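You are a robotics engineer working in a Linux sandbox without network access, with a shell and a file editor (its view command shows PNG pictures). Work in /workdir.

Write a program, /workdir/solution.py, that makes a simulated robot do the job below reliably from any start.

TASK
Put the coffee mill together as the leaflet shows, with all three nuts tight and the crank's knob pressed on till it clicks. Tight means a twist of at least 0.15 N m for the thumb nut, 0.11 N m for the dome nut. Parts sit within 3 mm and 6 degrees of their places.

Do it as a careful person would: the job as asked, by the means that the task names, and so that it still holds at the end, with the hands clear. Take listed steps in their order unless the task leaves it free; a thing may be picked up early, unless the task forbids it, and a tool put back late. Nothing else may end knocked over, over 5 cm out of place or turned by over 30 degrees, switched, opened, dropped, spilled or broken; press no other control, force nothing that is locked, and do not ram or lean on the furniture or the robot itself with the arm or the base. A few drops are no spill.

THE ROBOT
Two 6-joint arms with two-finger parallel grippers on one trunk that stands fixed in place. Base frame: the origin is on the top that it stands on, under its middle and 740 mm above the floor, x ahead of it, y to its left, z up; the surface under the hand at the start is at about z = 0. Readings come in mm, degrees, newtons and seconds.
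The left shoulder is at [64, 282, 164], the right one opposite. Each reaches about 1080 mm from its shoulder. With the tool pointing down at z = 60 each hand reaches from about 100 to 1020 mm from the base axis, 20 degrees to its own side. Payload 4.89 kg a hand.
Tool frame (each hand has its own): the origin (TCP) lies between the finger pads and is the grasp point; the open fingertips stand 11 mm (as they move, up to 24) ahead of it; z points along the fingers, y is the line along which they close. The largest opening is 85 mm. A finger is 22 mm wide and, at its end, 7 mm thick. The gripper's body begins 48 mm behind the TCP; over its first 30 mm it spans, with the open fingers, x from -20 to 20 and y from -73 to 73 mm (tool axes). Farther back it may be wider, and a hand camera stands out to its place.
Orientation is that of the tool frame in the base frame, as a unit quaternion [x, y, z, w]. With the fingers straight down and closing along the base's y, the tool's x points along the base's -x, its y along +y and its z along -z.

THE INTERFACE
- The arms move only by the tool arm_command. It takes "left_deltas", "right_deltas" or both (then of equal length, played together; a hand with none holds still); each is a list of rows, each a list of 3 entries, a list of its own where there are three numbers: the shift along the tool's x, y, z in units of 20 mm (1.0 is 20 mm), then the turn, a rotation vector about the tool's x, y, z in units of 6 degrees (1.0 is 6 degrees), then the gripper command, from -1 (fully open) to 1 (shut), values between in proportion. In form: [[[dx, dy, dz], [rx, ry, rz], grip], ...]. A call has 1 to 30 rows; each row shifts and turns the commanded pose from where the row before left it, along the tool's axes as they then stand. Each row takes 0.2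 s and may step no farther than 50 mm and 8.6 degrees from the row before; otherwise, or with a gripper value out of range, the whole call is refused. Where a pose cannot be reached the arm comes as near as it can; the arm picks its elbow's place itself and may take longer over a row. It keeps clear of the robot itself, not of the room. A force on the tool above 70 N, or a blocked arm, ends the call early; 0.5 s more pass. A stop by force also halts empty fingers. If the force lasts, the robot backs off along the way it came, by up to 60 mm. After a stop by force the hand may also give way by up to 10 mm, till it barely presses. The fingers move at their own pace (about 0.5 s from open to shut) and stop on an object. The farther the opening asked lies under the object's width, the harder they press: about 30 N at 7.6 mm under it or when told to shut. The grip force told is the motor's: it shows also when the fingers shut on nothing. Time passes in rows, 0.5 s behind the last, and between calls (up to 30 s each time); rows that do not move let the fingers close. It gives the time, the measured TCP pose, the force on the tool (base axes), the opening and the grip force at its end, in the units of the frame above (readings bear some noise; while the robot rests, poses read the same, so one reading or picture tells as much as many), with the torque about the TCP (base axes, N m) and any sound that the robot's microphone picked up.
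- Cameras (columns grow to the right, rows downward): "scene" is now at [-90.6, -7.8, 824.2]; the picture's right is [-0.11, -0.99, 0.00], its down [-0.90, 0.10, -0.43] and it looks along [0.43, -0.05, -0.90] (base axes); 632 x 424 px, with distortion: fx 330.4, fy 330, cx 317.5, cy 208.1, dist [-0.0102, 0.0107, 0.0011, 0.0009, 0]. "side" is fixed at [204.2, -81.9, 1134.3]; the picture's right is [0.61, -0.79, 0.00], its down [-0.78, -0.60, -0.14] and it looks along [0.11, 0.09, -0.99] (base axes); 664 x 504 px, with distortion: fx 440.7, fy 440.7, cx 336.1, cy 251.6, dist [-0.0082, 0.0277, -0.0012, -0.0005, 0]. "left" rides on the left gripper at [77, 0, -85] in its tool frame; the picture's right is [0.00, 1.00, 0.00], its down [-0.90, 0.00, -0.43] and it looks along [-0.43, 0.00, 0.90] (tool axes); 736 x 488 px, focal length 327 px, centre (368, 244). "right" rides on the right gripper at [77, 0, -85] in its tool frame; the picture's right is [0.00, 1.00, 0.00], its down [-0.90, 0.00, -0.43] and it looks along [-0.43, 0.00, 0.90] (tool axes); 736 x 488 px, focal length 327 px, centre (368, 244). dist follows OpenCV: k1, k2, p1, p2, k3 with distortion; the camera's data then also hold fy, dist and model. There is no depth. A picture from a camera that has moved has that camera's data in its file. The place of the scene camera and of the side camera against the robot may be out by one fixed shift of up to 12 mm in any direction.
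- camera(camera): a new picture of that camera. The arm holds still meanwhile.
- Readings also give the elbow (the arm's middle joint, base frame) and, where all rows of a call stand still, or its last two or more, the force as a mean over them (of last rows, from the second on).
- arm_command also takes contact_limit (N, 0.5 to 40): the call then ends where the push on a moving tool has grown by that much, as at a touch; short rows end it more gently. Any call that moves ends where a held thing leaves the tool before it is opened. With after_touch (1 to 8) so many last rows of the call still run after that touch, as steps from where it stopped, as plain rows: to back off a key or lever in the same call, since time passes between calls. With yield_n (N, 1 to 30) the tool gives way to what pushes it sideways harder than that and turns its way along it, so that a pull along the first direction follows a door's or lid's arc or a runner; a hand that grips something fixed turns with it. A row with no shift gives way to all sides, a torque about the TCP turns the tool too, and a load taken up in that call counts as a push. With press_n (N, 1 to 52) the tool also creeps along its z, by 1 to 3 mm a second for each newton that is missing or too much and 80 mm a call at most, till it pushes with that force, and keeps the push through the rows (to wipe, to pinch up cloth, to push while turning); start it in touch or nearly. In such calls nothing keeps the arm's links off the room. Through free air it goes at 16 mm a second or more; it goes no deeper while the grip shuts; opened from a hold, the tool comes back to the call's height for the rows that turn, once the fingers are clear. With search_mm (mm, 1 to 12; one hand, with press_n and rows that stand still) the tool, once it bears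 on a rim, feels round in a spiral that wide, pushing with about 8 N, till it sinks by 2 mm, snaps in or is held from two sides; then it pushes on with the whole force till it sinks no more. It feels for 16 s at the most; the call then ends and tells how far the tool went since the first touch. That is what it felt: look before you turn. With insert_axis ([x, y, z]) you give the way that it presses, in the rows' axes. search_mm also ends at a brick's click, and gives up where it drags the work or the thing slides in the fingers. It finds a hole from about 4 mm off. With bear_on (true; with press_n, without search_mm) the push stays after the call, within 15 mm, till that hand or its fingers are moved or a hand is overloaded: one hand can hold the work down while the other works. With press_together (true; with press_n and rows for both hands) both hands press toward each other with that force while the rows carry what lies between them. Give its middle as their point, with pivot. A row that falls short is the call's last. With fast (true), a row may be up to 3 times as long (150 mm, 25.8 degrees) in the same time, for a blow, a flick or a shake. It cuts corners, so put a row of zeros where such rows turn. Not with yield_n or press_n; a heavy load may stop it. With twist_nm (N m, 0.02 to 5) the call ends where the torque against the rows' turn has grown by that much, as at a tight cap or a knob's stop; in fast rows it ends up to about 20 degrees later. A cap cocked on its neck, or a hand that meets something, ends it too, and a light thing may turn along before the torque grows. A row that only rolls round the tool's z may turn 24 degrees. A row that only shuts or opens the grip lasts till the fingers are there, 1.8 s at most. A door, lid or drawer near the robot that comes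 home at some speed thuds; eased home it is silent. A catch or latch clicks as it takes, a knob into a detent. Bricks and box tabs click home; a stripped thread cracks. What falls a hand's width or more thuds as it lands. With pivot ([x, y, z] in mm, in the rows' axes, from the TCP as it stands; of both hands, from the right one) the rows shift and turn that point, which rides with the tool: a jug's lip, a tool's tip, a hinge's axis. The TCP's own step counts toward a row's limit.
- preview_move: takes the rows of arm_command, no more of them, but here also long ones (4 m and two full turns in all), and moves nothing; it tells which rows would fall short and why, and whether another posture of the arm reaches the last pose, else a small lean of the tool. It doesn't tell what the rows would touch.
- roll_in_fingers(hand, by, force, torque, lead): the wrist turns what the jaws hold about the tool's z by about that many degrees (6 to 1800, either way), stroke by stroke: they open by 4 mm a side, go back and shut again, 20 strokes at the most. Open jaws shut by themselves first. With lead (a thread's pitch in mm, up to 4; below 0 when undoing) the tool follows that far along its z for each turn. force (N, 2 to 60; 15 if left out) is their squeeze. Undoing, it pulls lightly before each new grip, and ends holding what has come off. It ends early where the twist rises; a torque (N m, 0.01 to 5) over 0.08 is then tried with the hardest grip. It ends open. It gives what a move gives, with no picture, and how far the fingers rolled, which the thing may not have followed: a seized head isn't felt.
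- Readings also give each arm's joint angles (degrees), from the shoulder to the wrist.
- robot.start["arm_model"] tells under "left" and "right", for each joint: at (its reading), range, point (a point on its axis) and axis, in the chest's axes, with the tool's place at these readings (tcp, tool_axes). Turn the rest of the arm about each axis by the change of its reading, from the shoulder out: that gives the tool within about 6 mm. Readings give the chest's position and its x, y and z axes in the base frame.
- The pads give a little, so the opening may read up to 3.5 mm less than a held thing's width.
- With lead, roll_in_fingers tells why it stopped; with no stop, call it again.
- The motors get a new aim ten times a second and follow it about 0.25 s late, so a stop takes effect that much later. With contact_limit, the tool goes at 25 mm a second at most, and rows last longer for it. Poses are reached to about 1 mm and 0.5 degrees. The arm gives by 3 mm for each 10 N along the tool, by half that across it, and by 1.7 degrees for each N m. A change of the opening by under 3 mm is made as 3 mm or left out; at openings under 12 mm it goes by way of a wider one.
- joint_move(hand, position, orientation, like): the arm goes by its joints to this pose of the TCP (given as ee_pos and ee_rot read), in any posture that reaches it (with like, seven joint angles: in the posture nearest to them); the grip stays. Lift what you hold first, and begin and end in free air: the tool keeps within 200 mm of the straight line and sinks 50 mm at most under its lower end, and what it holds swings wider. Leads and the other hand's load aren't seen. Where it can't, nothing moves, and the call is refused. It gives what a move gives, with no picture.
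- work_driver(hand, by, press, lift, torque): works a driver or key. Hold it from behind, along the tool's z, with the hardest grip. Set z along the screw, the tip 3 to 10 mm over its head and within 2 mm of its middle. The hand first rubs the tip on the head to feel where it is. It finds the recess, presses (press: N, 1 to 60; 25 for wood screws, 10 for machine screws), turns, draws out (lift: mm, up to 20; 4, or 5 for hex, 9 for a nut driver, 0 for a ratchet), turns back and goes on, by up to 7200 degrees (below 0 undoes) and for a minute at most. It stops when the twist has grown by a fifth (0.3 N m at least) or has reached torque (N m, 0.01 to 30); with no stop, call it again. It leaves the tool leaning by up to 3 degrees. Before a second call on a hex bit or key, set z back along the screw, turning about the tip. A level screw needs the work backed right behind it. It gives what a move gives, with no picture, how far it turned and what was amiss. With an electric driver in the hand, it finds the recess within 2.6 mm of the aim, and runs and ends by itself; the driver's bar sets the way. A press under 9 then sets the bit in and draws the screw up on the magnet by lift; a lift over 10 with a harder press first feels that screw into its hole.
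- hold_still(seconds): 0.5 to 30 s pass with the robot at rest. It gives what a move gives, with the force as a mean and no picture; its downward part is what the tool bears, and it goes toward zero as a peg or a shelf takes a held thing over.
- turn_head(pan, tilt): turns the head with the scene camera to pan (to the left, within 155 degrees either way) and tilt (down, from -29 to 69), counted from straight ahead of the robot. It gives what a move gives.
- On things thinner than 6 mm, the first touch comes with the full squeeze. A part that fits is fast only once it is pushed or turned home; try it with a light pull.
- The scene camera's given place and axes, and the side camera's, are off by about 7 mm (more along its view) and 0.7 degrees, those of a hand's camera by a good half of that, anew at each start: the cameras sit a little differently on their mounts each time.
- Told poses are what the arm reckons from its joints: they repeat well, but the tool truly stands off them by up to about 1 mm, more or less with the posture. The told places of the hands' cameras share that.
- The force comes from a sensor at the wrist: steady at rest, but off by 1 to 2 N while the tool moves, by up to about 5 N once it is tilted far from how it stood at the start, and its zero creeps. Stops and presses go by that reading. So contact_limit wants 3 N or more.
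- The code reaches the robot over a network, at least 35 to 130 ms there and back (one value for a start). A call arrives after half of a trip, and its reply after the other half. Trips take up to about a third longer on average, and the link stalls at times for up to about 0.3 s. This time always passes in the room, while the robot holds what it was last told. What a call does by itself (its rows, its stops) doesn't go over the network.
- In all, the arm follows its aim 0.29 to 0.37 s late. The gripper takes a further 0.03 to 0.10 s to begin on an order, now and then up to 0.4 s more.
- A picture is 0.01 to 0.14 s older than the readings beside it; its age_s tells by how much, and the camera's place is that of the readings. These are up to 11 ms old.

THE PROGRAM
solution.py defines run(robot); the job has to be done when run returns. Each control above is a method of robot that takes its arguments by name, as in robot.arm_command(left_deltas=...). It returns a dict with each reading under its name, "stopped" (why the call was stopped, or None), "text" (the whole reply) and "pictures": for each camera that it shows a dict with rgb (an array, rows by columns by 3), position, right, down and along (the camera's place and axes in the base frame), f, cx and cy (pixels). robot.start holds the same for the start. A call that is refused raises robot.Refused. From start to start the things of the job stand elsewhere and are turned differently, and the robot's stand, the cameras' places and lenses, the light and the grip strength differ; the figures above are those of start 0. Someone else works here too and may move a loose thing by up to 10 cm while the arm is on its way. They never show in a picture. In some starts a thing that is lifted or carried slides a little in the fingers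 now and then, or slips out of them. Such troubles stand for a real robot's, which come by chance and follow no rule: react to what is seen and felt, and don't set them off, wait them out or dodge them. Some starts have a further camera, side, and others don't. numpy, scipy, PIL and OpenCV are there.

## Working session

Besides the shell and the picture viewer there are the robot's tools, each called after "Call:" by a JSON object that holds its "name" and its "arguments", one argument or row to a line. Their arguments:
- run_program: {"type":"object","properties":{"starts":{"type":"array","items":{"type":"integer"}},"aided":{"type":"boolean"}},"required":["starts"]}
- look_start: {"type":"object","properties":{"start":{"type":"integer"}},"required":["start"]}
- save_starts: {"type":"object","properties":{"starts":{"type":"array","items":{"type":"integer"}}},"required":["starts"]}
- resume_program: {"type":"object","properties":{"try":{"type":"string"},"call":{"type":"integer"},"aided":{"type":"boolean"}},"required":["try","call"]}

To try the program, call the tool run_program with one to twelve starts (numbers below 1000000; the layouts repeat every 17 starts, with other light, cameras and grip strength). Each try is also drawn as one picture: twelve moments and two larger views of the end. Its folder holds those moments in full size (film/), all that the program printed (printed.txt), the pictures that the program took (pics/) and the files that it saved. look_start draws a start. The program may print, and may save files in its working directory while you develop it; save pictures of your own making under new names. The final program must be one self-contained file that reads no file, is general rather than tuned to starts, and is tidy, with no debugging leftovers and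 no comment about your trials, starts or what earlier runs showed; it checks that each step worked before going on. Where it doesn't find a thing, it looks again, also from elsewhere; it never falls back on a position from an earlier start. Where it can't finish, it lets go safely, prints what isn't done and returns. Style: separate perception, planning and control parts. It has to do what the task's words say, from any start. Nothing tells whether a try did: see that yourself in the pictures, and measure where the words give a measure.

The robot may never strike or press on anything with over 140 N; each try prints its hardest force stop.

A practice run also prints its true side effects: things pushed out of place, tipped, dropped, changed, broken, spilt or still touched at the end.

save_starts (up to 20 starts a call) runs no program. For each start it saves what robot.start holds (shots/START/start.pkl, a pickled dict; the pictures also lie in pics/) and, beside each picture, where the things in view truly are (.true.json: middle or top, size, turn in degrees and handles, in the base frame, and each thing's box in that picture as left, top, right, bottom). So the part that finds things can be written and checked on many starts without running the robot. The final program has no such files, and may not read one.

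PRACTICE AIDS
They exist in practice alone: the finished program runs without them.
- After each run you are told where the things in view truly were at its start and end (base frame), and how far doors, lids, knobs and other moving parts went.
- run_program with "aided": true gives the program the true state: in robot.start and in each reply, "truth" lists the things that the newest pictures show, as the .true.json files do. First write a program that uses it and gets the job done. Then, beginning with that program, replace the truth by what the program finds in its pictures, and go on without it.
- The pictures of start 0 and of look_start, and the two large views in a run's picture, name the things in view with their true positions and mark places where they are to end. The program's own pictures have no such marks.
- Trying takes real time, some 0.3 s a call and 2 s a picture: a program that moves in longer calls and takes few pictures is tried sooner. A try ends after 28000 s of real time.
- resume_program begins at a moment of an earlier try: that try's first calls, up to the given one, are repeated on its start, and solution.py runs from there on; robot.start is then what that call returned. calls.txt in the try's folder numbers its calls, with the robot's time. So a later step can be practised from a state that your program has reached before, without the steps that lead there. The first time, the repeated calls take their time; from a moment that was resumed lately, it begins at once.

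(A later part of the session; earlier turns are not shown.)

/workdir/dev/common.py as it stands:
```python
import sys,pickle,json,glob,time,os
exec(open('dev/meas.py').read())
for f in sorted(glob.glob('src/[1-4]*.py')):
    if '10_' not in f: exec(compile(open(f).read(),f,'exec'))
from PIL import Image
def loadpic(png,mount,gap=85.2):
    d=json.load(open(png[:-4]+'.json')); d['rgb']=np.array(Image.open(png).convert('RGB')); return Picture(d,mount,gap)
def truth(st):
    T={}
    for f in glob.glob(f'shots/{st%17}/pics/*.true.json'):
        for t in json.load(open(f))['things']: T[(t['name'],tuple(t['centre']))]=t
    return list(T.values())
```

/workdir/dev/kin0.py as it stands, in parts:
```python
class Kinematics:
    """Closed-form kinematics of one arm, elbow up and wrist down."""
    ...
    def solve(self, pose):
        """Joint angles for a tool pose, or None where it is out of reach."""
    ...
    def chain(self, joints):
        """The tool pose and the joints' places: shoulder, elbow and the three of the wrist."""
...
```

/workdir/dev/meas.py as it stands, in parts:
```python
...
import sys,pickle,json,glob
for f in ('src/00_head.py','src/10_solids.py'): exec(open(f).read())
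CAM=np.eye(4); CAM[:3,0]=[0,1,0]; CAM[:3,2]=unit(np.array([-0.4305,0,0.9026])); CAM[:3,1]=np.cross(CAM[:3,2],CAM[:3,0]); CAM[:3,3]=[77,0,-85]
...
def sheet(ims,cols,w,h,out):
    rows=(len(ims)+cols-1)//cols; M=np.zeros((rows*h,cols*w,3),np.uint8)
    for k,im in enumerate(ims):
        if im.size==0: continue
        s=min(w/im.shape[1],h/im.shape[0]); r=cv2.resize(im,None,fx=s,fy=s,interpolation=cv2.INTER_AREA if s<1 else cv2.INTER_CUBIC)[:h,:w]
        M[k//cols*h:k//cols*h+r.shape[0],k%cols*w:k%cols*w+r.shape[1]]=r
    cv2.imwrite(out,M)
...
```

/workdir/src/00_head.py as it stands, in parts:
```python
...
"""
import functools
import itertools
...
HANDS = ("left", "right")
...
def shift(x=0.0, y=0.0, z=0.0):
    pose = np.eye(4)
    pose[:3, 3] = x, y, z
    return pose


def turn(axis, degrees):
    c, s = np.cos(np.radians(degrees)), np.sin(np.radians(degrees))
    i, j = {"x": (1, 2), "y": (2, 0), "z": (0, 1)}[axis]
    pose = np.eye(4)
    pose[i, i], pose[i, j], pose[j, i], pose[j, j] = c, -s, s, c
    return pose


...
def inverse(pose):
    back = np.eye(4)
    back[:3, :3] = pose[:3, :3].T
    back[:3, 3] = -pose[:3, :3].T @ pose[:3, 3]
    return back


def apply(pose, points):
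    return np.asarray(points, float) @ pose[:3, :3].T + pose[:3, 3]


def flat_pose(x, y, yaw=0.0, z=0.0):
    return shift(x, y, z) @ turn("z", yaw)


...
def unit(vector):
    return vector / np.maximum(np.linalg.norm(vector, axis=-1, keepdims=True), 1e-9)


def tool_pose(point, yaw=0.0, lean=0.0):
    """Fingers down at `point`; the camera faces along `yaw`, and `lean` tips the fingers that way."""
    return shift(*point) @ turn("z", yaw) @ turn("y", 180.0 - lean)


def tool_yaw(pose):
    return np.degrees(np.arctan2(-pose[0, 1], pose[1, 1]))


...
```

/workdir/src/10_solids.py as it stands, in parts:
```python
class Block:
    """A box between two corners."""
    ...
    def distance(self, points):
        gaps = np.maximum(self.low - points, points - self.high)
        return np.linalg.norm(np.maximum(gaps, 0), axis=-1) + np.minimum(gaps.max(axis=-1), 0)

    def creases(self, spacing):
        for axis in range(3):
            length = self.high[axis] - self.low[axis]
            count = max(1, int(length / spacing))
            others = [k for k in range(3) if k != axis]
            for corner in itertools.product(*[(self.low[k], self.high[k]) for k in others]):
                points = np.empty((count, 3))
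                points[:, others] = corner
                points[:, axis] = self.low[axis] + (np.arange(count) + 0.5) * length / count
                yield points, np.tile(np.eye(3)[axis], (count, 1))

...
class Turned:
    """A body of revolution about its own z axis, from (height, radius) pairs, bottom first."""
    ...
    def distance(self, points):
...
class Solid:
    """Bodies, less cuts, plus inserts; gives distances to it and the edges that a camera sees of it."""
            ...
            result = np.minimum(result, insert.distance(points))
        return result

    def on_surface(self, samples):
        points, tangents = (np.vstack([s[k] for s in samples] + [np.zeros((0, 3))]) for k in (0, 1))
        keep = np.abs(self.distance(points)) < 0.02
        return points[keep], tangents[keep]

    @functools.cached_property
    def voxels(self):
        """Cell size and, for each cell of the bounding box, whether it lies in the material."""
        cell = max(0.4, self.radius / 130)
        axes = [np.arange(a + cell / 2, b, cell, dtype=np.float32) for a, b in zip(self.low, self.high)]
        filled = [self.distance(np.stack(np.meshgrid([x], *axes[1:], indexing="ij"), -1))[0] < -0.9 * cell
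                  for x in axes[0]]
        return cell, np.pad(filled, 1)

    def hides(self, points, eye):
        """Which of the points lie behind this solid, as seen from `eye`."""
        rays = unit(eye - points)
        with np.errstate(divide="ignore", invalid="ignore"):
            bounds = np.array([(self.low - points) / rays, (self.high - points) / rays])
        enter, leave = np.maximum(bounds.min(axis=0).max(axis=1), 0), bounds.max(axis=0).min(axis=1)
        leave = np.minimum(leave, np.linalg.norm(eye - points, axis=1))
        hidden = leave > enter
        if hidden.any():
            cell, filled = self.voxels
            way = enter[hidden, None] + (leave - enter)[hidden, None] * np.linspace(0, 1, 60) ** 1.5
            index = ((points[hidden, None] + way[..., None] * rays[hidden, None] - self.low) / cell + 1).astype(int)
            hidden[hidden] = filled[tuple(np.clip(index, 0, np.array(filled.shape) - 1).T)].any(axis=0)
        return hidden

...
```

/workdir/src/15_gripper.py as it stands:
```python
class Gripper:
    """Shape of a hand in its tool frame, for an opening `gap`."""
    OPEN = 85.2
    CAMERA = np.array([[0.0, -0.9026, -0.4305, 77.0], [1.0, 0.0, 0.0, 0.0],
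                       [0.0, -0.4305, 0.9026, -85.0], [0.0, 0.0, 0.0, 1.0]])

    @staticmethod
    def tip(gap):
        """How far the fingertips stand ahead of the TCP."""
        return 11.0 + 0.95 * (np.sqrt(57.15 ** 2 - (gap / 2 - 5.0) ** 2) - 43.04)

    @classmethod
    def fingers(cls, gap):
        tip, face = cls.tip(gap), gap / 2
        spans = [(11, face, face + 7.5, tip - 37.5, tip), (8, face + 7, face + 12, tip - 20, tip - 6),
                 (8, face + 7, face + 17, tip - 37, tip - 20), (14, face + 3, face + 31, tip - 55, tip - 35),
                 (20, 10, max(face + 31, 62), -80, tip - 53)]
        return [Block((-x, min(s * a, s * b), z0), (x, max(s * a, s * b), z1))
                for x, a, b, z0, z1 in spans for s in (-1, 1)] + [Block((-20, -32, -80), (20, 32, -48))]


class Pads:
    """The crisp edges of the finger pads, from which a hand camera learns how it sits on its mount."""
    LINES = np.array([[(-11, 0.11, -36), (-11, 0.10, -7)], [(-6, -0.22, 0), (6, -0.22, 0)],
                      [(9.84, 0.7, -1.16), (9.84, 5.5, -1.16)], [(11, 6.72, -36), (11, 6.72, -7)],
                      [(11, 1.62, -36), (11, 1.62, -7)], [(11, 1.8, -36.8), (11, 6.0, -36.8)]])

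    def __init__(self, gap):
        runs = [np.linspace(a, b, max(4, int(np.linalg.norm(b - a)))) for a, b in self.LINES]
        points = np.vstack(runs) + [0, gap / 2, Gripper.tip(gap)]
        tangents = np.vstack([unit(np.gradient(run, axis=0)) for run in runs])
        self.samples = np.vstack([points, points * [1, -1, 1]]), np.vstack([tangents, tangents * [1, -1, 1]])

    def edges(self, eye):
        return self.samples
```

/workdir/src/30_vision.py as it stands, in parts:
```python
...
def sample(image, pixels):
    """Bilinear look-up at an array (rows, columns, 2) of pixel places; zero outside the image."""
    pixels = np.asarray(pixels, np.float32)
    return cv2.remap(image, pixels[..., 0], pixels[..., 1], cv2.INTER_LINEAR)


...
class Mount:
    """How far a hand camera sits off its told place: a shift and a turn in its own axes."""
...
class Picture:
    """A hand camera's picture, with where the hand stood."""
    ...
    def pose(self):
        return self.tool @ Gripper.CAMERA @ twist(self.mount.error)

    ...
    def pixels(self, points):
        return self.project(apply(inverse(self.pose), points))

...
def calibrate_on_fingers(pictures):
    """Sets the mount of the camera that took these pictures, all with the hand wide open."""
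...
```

View /workdir/v/a.png

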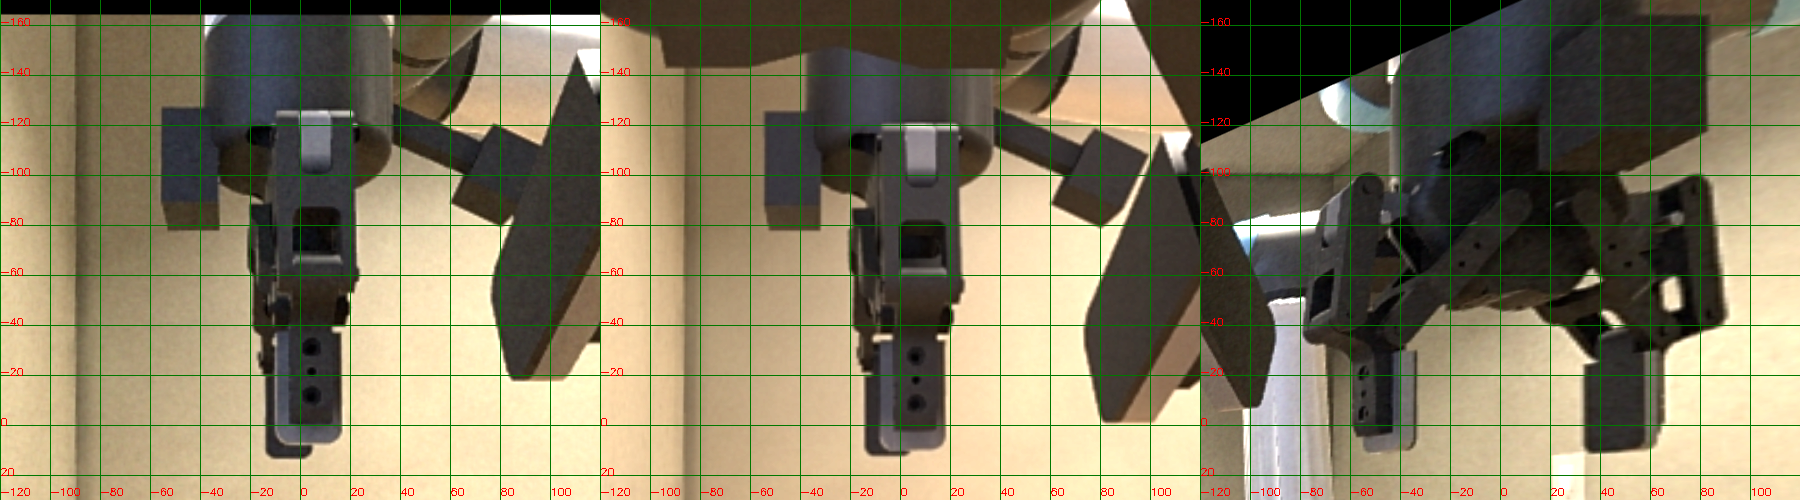

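```bash
cd /workdir; cat > dev/fit_caps.py <<'EOF'
exec(open('dev/common.py').read()); exec(open('dev/kin0.py').read())
import re
def segs(kin,q):
    T,(s,e,w1,w2,w3),lat=kin.chain(q)
    z=T[:3,2]; P=lambda *p: apply(T,p)
    return {'base':(s*[1,1,0],s+[0,0,10]),'sho':(s,s+lat*150),'upper':(s+lat*138,e+lat*138),'elbow':(e+lat*150,e+lat*5),'fore':(e+lat*7,w1+lat*7),
     'w1':(w1,w2),'w2':(w2,w3),'w3':(w3-z*20,P(0,0,-100)),'palm':(P(0,-50,-65),P(0,50,-65)),'fa':(P(0,50,-50),P(0,47,3)),'fb':(P(0,-50,-50),P(0,-47,3)),'cam':(P(40,0,-115),P(80,0,-98)),'box':(P(-44,0,-115),P(-44,0,-95))}
def sd(A,B):
    t=np.linspace(0,1,25)[:,None]; a=A[0]+(A[1]-A[0])*t; d=B[1]-B[0]; u=np.clip((a-B[0])@d/(d@d),0,1)
    return np.linalg.norm(a-B[0]-u[:,None]*d,axis=1).min()
D=[]
for st in range(4):
    out,start=pickle.load(open(f'runs/009_start{st}/prev.pkl','rb')); K={h:Kinematics(start,h) for h in HANDS}
    for h,path,txt,o in out:
        oh=[x for x in HANDS if x!=h][0]; O=segs(K[oh],K[oh].solve(o))
        m=re.search(r'\(row (\d+): the arm would meet the (\w+)',txt)
        rows=[(int(m.group(1))-1,m.group(2)),(int(m.group(1))-2,'ok')] if m else [(9,'ok'),(7,'ok')]
        for r,l in rows:
            q=K[h].solve(path[r]) if r>=0 else None
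            if q is not None: D.append((l,segs(K[h],q),O,h,path[r],q))
pickle.dump(D,open('v/caps.pkl','wb'))
R=dict(base=65,sho=62,upper=48,elbow=62,fore=40,w1=42,w2=42,w3=40,palm=24,fa=12,fb=12,cam=22,box=20)
import collections
def worst(S,O,own=False):
    return min((sd(S[a],O[b])-R[a]-R[b],a,b) for a in S if a not in('base','sho') for b in O if b in('base','sho','upper','elbow','fore'))
for l in ('ok','other'):
    W=[worst(d[1],d[2]) for d in D if d[0]==l]; G=collections.defaultdict(list)
    for w in W: G[w[1:]].append(w[0])
    print(l)
    for k,v in sorted(G.items()):
        if len(v)>3: print('  ',k,len(v),np.percentile(v,[0,5,50,95,100]).round())
EOF
python3 dev/fit_caps.py
```

```text
ok
   ('box', 'sho') 238 [  6.  29. 139. 348. 410.]
   ('box', 'upper') 201 [ -4.  20.  76. 318. 418.]
   ('cam', 'sho') 334 [  9.  35. 160. 355. 438.]
   ('cam', 'upper') 447 [ -5.  13.  78. 335. 404.]
   ('elbow', 'elbow') 434 [176. 216. 352. 415. 455.]
   ('fa', 'sho') 201 [ 12.  25.  81. 298. 381.]
   ('fa', 'upper') 25 [  1.  23.  77. 372. 380.]
   ('fb', 'sho') 235 [  8.  27.  84. 257. 381.]
   ('fb', 'upper') 36 [  8.  23.  68. 255. 375.]
   ('palm', 'sho') 497 [ 12.  34. 165. 361. 430.]
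   ('palm', 'upper') 191 [  3.  27.  79. 266. 406.]
   ('w1', 'elbow') 103 [ 48.  73. 393. 431. 439.]
   ('w1', 'upper') 20 [  7.  17.  35. 104. 328.]
   ('w2', 'elbow') 41 [ 53.  58. 238. 394. 426.]
   ('w2', 'sho') 14 [ 26.  49. 156. 288. 290.]
   ('w2', 'upper') 42 [ -5.   2.  65. 211. 297.]
   ('w3', 'elbow') 650 [ 36.  65. 257. 370. 425.]
   ('w3', 'sho') 32 [ 21.  31.  73. 345. 358.]
   ('w3', 'upper') 626 [  3.  35. 156. 340. 421.]
other
   ('box', 'sho') 16 [-51. -24.  16.  30.  31.]
   ('box', 'upper') 73 [-64. -55.  -8.  21.  35.]
   ('cam', 'sho') 25 [-16. -13.   4.  20.  20.]
   ('cam', 'upper') 155 [-67. -56. -16.  15.  30.]
   ('fa', 'sho') 91 [-65. -54. -13.  23.  33.]
   ('fa', 'upper') 20 [-52. -50. -22.  22.  26.]
   ('fb', 'sho') 99 [-68. -56. -10.  25.  32.]
   ('fb', 'upper') 27 [-58. -56.  -5.  24.  25.]
   ('palm', 'sho') 52 [-54. -46.   5.  25.  33.]
   ('palm', 'upper') 138 [-69. -58. -12.  25.  37.]
   ('w1', 'elbow') 4 [ 6.  9. 24. 39. 42.]
   ('w1', 'upper') 30 [-68. -62.  -9.  28.  40.]
   ('w2', 'upper') 62 [-83. -74. -24.  13.  29.]
   ('w3', 'elbow') 44 [-24. -10.  18.  44.  49.]
   ('w3', 'upper') 81 [-86. -57. -18.  18.  37.]
```

```bash
cd /workdir; cat > dev/fit_caps2.py <<'EOF'
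exec(open('dev/fit_caps.py').read().split('D=[]')[0]); import collections
D=pickle.load(open('v/caps.pkl','rb'))
R=dict(base=65,sho=62,upper=48,elbow=62,fore=40,w1=42,w2=42,w3=40,palm=24,fa=12,fb=12,cam=22,box=20)
A=np.array
M={'foot':((A([0,0,0.]),A([0,0,45.])),50),'clamp':((A([0,0,60.]),A([0,0,100.])),45),'boom':((A([0,0,100.]),A([-90,0,825.])),22)}
def worst(S):
    return min([(sd(S[a],M[b][0])-R[a]-M[b][1],a,b) for a in S if a not in('base','sho') for b in M]+[(sd(S[a],S[b])-R[a]-R[b],a,b) for a in ('w1','w2','w3','palm','fa','fb','cam','box') for b in ('base','sho','upper')])
for l in ('ok','robot'):
    W=[worst(d[1]) for d in D if d[0]==l]; G=collections.defaultdict(list)
    for w in W: G[w[1:]].append(w[0])
    print(l)
    for k,v in sorted(G.items()):
        if len(v)>2 and min(v)<40: print('  ',k,len(v),np.percentile(v,[0,5,50,95,100]).round())
EOF
python3 dev/fit_caps2.py
```

```text
ok
   ('box', 'boom') 119 [-35.  -0.  52. 141. 215.]
   ('box', 'clamp') 86 [-23. -17.  44. 169. 205.]
   ('box', 'sho') 32 [ 23.  28.  97. 159. 189.]
   ('cam', 'boom') 233 [-22. -10.  55. 165. 196.]
   ('cam', 'clamp') 127 [-28. -15.  60. 157. 202.]
   ('cam', 'foot') 5 [ 26.  27.  40. 114. 124.]
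   ('cam', 'sho') 133 [ 14.  38. 101. 176. 210.]
   ('elbow', 'boom') 1387 [-25.  44. 122. 184. 231.]
   ('fa', 'base') 52 [ 25.  33. 103. 170. 185.]
   ('fa', 'boom') 26 [ -9.  -7. 106. 179. 203.]
   ('fa', 'clamp') 168 [-21.  -5.  80. 168. 198.]
   ('fa', 'foot') 24 [  8.  18.  67. 149. 164.]
   ('fa', 'sho') 158 [ 13.  24.  94. 179. 211.]
   ('fb', 'base') 39 [ 27.  41.  93. 167. 210.]
   ('fb', 'boom') 25 [-14.  -3. 107. 189. 202.]
   ('fb', 'clamp') 162 [-15.  -3.  81. 188. 216.]
   ('fb', 'foot') 24 [  7.  10.  37. 166. 175.]
   ('fb', 'sho') 135 [ 19.  29.  88. 178. 206.]
   ('palm', 'base') 6 [ 27.  33. 108. 143. 147.]
   ('palm', 'boom') 97 [-17. -10.  52. 175. 193.]
   ('palm', 'clamp') 117 [-21.  -5.  58. 147. 199.]
   ('palm', 'foot') 33 [  9.  13.  88. 145. 148.]
   ('palm', 'sho') 126 [ 15.  43. 104. 172. 186.]
   ('w1', 'boom') 548 [-28.   1. 117. 193. 227.]
   ('w1', 'clamp') 23 [-11.  -5.  74. 121. 148.]
   ('w2', 'boom') 99 [-50. -34.  13. 123. 161.]
   ('w3', 'boom') 80 [-29. -20.  50. 115. 143.]
robot
   ('box', 'boom') 5 [-41. -40. -25. -20. -19.]
   ('box', 'clamp') 5 [-41. -40. -25. -15. -15.]
   ('cam', 'boom') 25 [-42. -39. -28. -13.  -1.]
   ('cam', 'clamp') 9 [-41. -38. -23. -14. -10.]
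   ('cam', 'sho') 7 [-29. -26.  -1.  16.  19.]
   ('elbow', 'boom') 15 [-33. -31. -14.  17.  24.]
   ('fa', 'base') 9 [-24. -21.  13.  27.  29.]
   ('fa', 'boom') 4 [-22. -22. -19. -14. -14.]
   ('fa', 'clamp') 9 [-34. -33. -22. -13. -13.]
   ('fa', 'foot') 6 [-18. -17. -10.  -5.  -4.]
   ('fa', 'sho') 31 [-39. -33.  -7.  21.  27.]
   ('fb', 'base') 5 [-17. -14.  10.  28.  32.]
   ('fb', 'clamp') 7 [-44. -42. -23. -17. -16.]
   ('fb', 'foot') 8 [-18. -18.  -6.   4.   6.]
   ('fb', 'sho') 23 [-29. -21.   9.  23.  26.]
   ('palm', 'boom') 18 [-44. -42. -29.  -8.  -2.]
   ('palm', 'clamp') 18 [-33. -28. -15.  -4.  -2.]
   ('palm', 'sho') 5 [18. 18. 22. 27. 28.]
   ('w1', 'boom') 25 [-54. -46. -29.  -1.  13.]
   ('w2', 'boom') 37 [-63. -59. -43. -24. -12.]
   ('w3', 'boom') 27 [-61. -57. -31. -16. -12.]
```

```bash
cd /workdir; python3 - <<'EOF'
exec(open('dev/common.py').read())
ims=[]
sh,lp=pickle.load(open(f'runs/009_start3/shots.pkl','rb')); m=Mount(); ps=[Picture(s['pic'],m,85.2) for s in sh]; calibrate_on_fingers(ps)
def grid(p,plane):
    a,z=np.meshgrid(np.arange(-150,150,0.7),np.arange(480,-20,-0.7))
    P=np.stack([a,0*a,z],-1) if plane=='xz' else np.stack([0*a,a,z],-1)
    im=sample(p.rgb,p.pixels(P))[...,::-1]; im=np.clip(im*1.8,0,255).astype(np.uint8)
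    for t in range(-140,150,40): cv2.line(im,(int((t+150)/0.7),0),(int((t+150)/0.7),720),(0,120,0),1); cv2.putText(im,str(t),(int((t+150)/0.7),705),0,0.35,(0,0,255))
    for t in range(0,480,40): cv2.line(im,(0,int((480-t)/0.7)),(600,int((480-t)/0.7)),(0,120,0),1); cv2.putText(im,str(t),(0,int((480-t)/0.7)),0,0.35,(0,0,255))
    print(p.pose[:3,3].round()); return im
ims.append(grid(ps[1],'yz'))
S=pickle.load(open('runs/008_start0/shots.pkl','rb'))
for i in (1,2,5): ims.append(grid(Picture(S[i]['pic'],Mount(),85.2),'yz' if i==2 else 'xz'))
sheet(ims,4,430,715,'v/a.png')
EOF
```

```text
[635. -38. 300.]
[296. 301. 440.]
[263.  44. 438.]
[ 296. -300.  440.]
```

View /workdir/v/a.png

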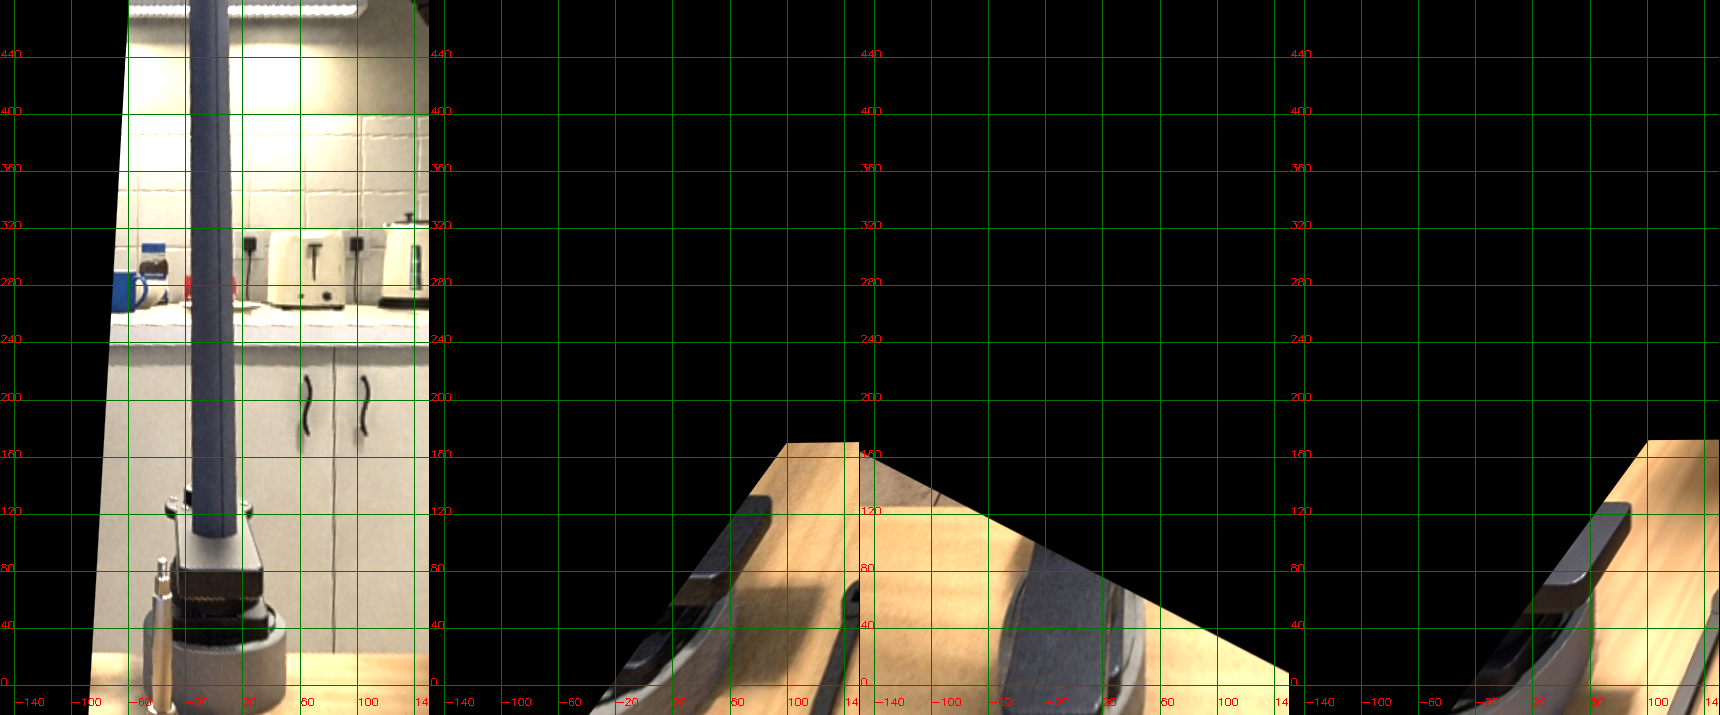

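```bash
cd /workdir
python3 - <<'EOF'
import re
s=open('src/10_solids.py').read()
s=s.replace('''    def creases(self, spacing):
        for axis in range(3):''','''    def crossing(self, points, eye):
        """How far from each point its line of sight to `eye` enters the box and leaves it."""
        with np.errstate(divide="ignore", invalid="ignore"):
            bounds = np.array([self.low - points, self.high - points]) / unit(eye - points)
        leave = np.minimum(bounds.max(axis=0).min(axis=1), np.linalg.norm(eye - points, axis=1))
        return np.maximum(bounds.min(axis=0).max(axis=1), 0), leave

    def hides(self, points, eye):
        enter, leave = self.crossing(points, eye)
        return leave > enter

    def skin(self, step):
        """Points all over the faces."""
        axes = [np.linspace(a, b, 2 + int((b - a) / step)) for a, b in zip(self.low, self.high)]
        points = np.stack(np.meshgrid(*axes), -1).reshape(-1, 3)
        return points[self.distance(points) > -1e-6]

    def creases(self, spacing):
        for axis in range(3):''',1)
a=s.index('        rays = unit(eye - points)\n        with np.errstate'); b=s.index('        hidden = leave > enter\n        if hidden.any()')
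s=s[:a]+'''        rays = unit(eye - points)
        enter, leave = self.box.crossing(points, eye)
'''+s[b:]
s=s.replace('''    def hides(self, points, eye):
        """Which of the points lie behind this solid''','''    @functools.cached_property
    def skin(self):
        """Points all over the surface, a little over a millimetre apart."""
        cell, filled = self.voxels
        outer = ndimage.binary_dilation(filled)
        points = self.low + cell * (np.argwhere(outer & ~filled) - 0.5)
        return points[np.unique(np.round(points / 1.1), axis=0, return_index=True)[1]]

    def hides(self, points, eye):
        """Which of the points lie behind this solid''',1)
open('src/10_solids.py','w').write(s)

s=open('src/15_gripper.py').read()
a=s.index('    @classmethod\n    def fingers'); b=s.index('class Pads')
s=s[:a]+'''    @classmethod
    def fingers(cls, gap):
        """Boxes round the two pads, then round their links and the palm."""
        tip, face = cls.tip(gap), gap / 2
        spans = [(11, face, face + 7.5, tip - 37.5, tip), (8, face + 7, face + 12, tip - 20, tip - 6),
                 (8, face + 7, face + 17, tip - 40, tip - 20), (14, face + 3, face + 31, tip - 55, tip - 38),
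                 (20, max(face, 10), max(face + 31, 46), tip - 68, tip - 48),
                 (20, 10, max(face + 31, 64), -95, tip - 66)]
        return [Block((-x, min(s * a, s * b), z0), (x, max(s * a, s * b), z1))
                for x, a, b, z0, z1 in spans for s in (-1, 1)] + [Block((-20, -32, -80), (20, 32, -48))]

    @classmethod
    @functools.cache
    def skin(cls, gap):
        """Points all over the hand, with its housing and camera."""
        housing = [Block((-38, -22, -140), (38, 22, -76)), Block((-26, -36, -140), (26, 36, -76)),
                   Block((-56, -18, -124), (-33, 18, -80)), Block((58, -18, -120), (100, 18, -77))]
        fingers = cls.fingers(gap)
        return np.vstack([b.skin(4) for b in fingers[:4]] + [b.skin(8) for b in fingers[4:]]
                         + [b.skin(12) for b in housing]).astype(np.float32)


'''+s[b:]
open('src/15_gripper.py','w').write(s)
EOF
cat > src/20_parts.py <<'EOF'


# =============================================================================
# The mill's parts
# =============================================================================

class Pinch:
    """A place where the pads can take a part.

    They close across `width` there and touch along a band that rises by `height` from `point`.
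    `spin` turns the closing line about the part's axis, `slant` tips it.
    """

    def __init__(self, point, width, height, spin=0.0, slant=0.0, slack=18.0):
        self.frame = tool_pose(point, spin) @ turn("x", slant)
        self.width, self.height, self.opening = width, height, min(width + slack, 85.0)

    def turned(self):
        """The same pinch with the hand the other way round."""
        other = copy.copy(self)
        other.frame = self.frame @ turn("z", 180)
        return other


class Grasp:
    """A pinch taken with the tool leaning; the fingertips' middle lies `aside` and `ahead` of the band's foot."""

    def __init__(self, pinch, lean=0.0, aside=0.0, ahead=0.0):
        self.width, self.opening, self.lean = pinch.width, pinch.opening, lean
        self.tool = pinch.frame @ turn("y", -lean) @ shift(aside, 0, ahead - Gripper.tip(pinch.width))
        band = apply(inverse(self.tool) @ pinch.frame, np.linspace([0, 0, 0], [0, 0, -pinch.height], 30))
        held = (np.abs(band[:, 0]) < 9) & (band[:, 2] < Gripper.tip(pinch.width) + 0.01)
        self.touch = pinch.height * held.mean()
        self.middle = band[held].mean(axis=0) if held.any() else None
        self.cost = abs(lean) / 30 + abs(aside) / 20 + 8 / (self.touch + 0.01) + abs(ahead) / 50


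class Kind:
    """A sort of part: its shape, how it can lie on the table and where it can be taken.

    `period` is the turn about its axis after which it looks the same, 0 if it is round.
    `rests` are its poses on the table other than upright, as (height of its origin, tilt).
    """

    def __init__(self, name, solid, period, pinches, rests=()):
        self.name, self.solid, self.period, self.pinches = name, solid, period, pinches
        self.rests = [np.eye(4)] + [shift(z=height) @ turn("y", tilt) for height, tilt in rests]
        self.spins = [turn("z", angle) for angle in np.arange(0, 360, period or 15)]

    @functools.cached_property
    def grasps(self):
        """All grasps that hold it well enough to move it about, best first."""
        pinches = self.pinches + [pinch.turned() for pinch in self.pinches if self.period]
        leans = [0, 12, -12, 24, -24, 34, -34, 45, -45, 56, -56] + [135, -135] * (len(self.rests) > 1)
        grasps = [Grasp(pinch, lean, aside, ahead) for pinch in pinches for lean in leans
                  for aside in ((0, -5, 5) if lean else (0,)) for ahead in ((9, 4, 0, -2, -4, -6) if lean else (0,))]
        grasps = [grasp for grasp in grasps if grasp.touch > 3 and
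                  self.solid.distance(apply(grasp.tool, Gripper.skin(grasp.opening))).min() > 1.5]
        return sorted(grasps, key=lambda grasp: grasp.cost)


def bored(profile, bore, spacing=1.0, smooth=()):
    """A turned part with a straight bore right through it."""
    return Solid([Turned(profile, smooth=smooth)], [Turned([(0, bore), (profile[-1][0], bore)])], spacing=spacing)


CASE = Kind("case", Solid(
    [Block((-66, -66, 75.5), (66, 66, 86.5)), Block((-65.5, -65.5, 0), (65.5, 65.5, 10)),
     Block((-58, -58, 10), (58, 58, 75.5))]
    + [Turned([(86.5, 5.5), (130, 5.5), (130, 3), (147, 3), (148, 2)], x, smooth=(3,)) for x in (-55, 55)],
    [Turned([(40, 20), (79.5, 20), (79.5, 27.7), (86.5, 27.7)]), Block((-48, -58, 10), (48, 50, 56))],
    [Turned([(61, 12), (63, 12), (63, 2.9), (68, 2.9), (70, 1)])]),
    360, [Pinch((0, side * 41.3, 72.5), 49.3, 14, slack=16) for side in (-1, 1)])

DRAWER = Kind("drawer", Solid(
    [Block((-51.5, -45, 0), (51.5, -39.4, 44.5)), Block((-46.4, -39.4, 0), (46.4, 65, 39.5)),
     Turned([(0, 3.5), (11, 3.5), (11, 8), (21, 8)], pose=shift(0, -45, 23.5) @ turn("x", 90))],
    [Block((-41.7, -34.8, 4.8), (41.7, 60.3, 39.5))]),
    360, [Pinch((side * 44, y, 16), 4.7, 23.5, 90, slack=20) for y in (-14, 10, 40) for side in (-1, 1)]
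    + [Pinch((0, 62.6, 16), 4.7, 23.5, slack=20)])

SHAFT = Kind("burr shaft", Solid(
    [Turned([(0, 17.1), (1, 17.1), (27.6, 8.1), (27.6, 6), (96, 6)]),
     Turned([(96, 3), (115, 3), (116.5, 2)], smooth=(1,))], spacing=1.5),
    0, [Pinch((0, 0, 72), 12, 24, slack=22), Pinch((0, 0, 36), 12, 24, slack=22)], [(17.1, 97.0)])

SQUARE = Solid([Block((-3.8, -3.8, 96), (3.8, 3.8, 106.5))], spacing=0.6)

RING = Kind("ring burr", Solid(
    [Turned([(0, 27.1), (19.5, 27.1)])], [Turned([(0, 12), (6, 12), (19.5, 22.1)])], spacing=1.5),
    0, [Pinch((0, 0, 3), 54.2, 16.5)], [(27.1, 90), (19.5, 180)])

HOPPER = Kind("hopper", Solid(
    [Turned([(0, 28.6), (8, 28.6), (22.6, 41.6), (39.5, 46.6)], smooth=(2,))],
    [Turned([(0, 26), (8, 26), (22.6, 39), (39.5, 44.1)], smooth=(2,))], spacing=2),
    0, [Pinch((0, 40.4, 25), 3.9, 15, slant=-16.5, slack=18), Pinch((0, -40.4, 25), 3.9, 15, slant=16.5, slack=18)])

BRIDGE = Kind("bridge", Solid(
    [Block((-66.7, -11.8, 0), (66.7, 11.8, 9))],
    [Turned([(0, radius), (9, radius)], x) for x, radius in ((0, 6.5), (-55, 3.8), (55, 3.8))], spacing=1.5),
    180, [Pinch((x, 0, 1.5), 23.6, 7.5) for x in (0, 25, -25)])

THUMB_NUT = Kind("thumb nut", bored([(0, 7), (3, 7), (3, 11.6), (14, 11.6)], 3.3),
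                 0, [Pinch((0, 0, 3), 23.4, 11)], [(11.6, 90), (14, 180)])

BUSH = Kind("bush", bored([(0, 12), (9, 12)], 6.4), 0, [Pinch((0, 0, 1.5), 24, 7.5)], [(12, 90)])

WHEEL = Kind("setting wheel", bored([(0, 20.6), (8, 20.6)], 6.4, 1.5), 0, [Pinch((0, 0, 1.5), 41, 6.5)], [(20.6, 90)])

CRANK = Kind("crank", Solid(
    [Turned([(0, 12), (12, 12)]), Block((0, -6.4, 1.2), (85, 6.4, 8.5)),
     Turned([(0, 10), (10, 10), (10, 4), (24.5, 4), (26, 2.5)], 85, smooth=(3,))],
    [Block((-4.15, -4.15, 0), (4.15, 4.15, 12))], spacing=1.2),
    360, [Pinch((x, 0, 1.5), 12.8, 7, slack=20) for x in (27, 42, 58)])

DOME_NUT = Kind("dome nut", Solid(
    [Turned([(0, 12.9), (8.3, 12.9), (14, 11.4), (19.6, 6), (20, 3)], smooth=(1, 2, 3))], spacing=1),
    0, [Pinch((0, 0, 1.5), 25.8, 8)], [(12.9, 90)])

KNOB = Kind("knob", Solid(
    [Turned([(0, 11.4), (17.2, 11.4), (22.8, 15.5), (31.6, 15.8), (38.2, 13), (42, 9.7)], smooth=(2, 3, 4))],
    [Turned([(0, 5.3), (18, 5.3)])], spacing=1.2),
    0, [Pinch((0, 0, 18), 31.6, 15)], [(11.2, 79.5), (42, 180)])

KINDS = [CASE, DRAWER, HOPPER, RING, BRIDGE, CRANK, WHEEL, KNOB, BUSH, THUMB_NUT, THUMB_NUT, SHAFT, DOME_NUT]


class Thing:
    """One part and where it is: its pose is `local` in the frame of its `holder` (a hand, the case or none)."""

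    def __init__(self, kind, pose):
        self.kind, self.holder, self.local = kind, None, pose

    @property
    def pose(self):
        return self.local if self.holder is None else self.holder.pose @ self.local

    def hand_to(self, holder, pose=None):
        pose = self.pose if pose is None else pose
        self.holder, self.local = holder, pose if holder is None else inverse(holder.pose) @ pose

    @property
    def footing(self):
        """The level frame on the table under it."""
        return flat_pose(*self.pose[:2, 3], tool_yaw(self.pose))

    @property
    def upright(self):
        return self.pose[2, 2] > 0.95
EOF
sed -i 's/^import functools$/import copy\nimport functools/' src/00_head.py
python3 - <<'EOF'
import time;t=time.time()
exec(open('dev/common.py').read())
for k in KINDS:
    t=time.time(); n=len(k.solid.skin); t1=time.time(); g=k.grasps
    print(k.name,n,round(t1-t,2),len(g),round(time.time()-t1,2),[(x.lean,round(x.touch,1),round(x.cost,2)) for x in g[:4]],np.abs(k.solid.distance(k.solid.skin)).max().round(2))
print(len(Gripper.skin(40.)))
EOF
```

```text
case 110604 2.32 0 1.24 [] 0.82
drawer 44850 0.63 0 1.85 [] 0.59
hopper 19968 0.38 0 0.2 [] 0.48
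ring burr 7625 0.13 175 0.09 [(0, np.float64(16.5), np.float64(0.48)), (12, np.float64(16.5), np.float64(0.88)), (-12, np.float64(16.5), np.float64(0.88)), (12, np.float64(16.5), np.float64(0.96))] 0.36
bridge 7321 0.11 774 0.61 [(0, np.float64(7.5), np.float64(1.07)), (0, np.float64(7.5), np.float64(1.07)), (0, np.float64(7.5), np.float64(1.07)), (0, np.float64(7.5), np.float64(1.07))] 0.47
crank 4919 0.27 732 0.65 [(0, np.float64(7.0), np.float64(1.14)), (0, np.float64(7.0), np.float64(1.14)), (0, np.float64(7.0), np.float64(1.14)), (0, np.float64(7.0), np.float64(1.14))] 0.38
setting wheel 3132 0.04 129 0.06 [(0, np.float64(6.5), np.float64(1.23)), (12, np.float64(6.5), np.float64(1.63)), (-12, np.float64(6.5), np.float64(1.63)), (12, np.float64(6.5), np.float64(1.71))] 0.36
knob 4706 0.11 175 0.11 [(0, np.float64(15.0), np.float64(0.53)), (12, np.float64(15.0), np.float64(0.93)), (-12, np.float64(15.0), np.float64(0.93)), (12, np.float64(15.0), np.float64(1.01))] 0.36
bush 1388 0.02 141 0.07 [(0, np.float64(7.5), np.float64(1.07)), (12, np.float64(7.5), np.float64(1.47)), (-12, np.float64(7.5), np.float64(1.47)), (12, np.float64(7.5), np.float64(1.55))] 0.35
thumb nut 1740 0.03 167 0.09 [(0, np.float64(11.0), np.float64(0.73)), (12, np.float64(11.0), np.float64(1.13)), (-12, np.float64(11.0), np.float64(1.13)), (12, np.float64(11.0), np.float64(1.21))] 0.34
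thumb nut 1740 0.0 167 0.0 [(0, np.float64(11.0), np.float64(0.73)), (12, np.float64(11.0), np.float64(1.13)), (-12, np.float64(11.0), np.float64(1.13)), (12, np.float64(11.0), np.float64(1.21))] 0.34
burr shaft 5868 0.2 323 0.21 [(0, np.float64(24.0), np.float64(0.33)), (12, np.float64(24.0), np.float64(0.73)), (-12, np.float64(24.0), np.float64(0.73)), (12, np.float64(21.6), np.float64(0.81))] 0.44
dome nut 2002 0.03 145 0.06 [(0, np.float64(8.0), np.float64(1.0)), (12, np.float64(8.0), np.float64(1.4)), (-12, np.float64(8.0), np.float64(1.4)), (12, np.float64(8.0), np.float64(1.48))] 0.36
2366
```

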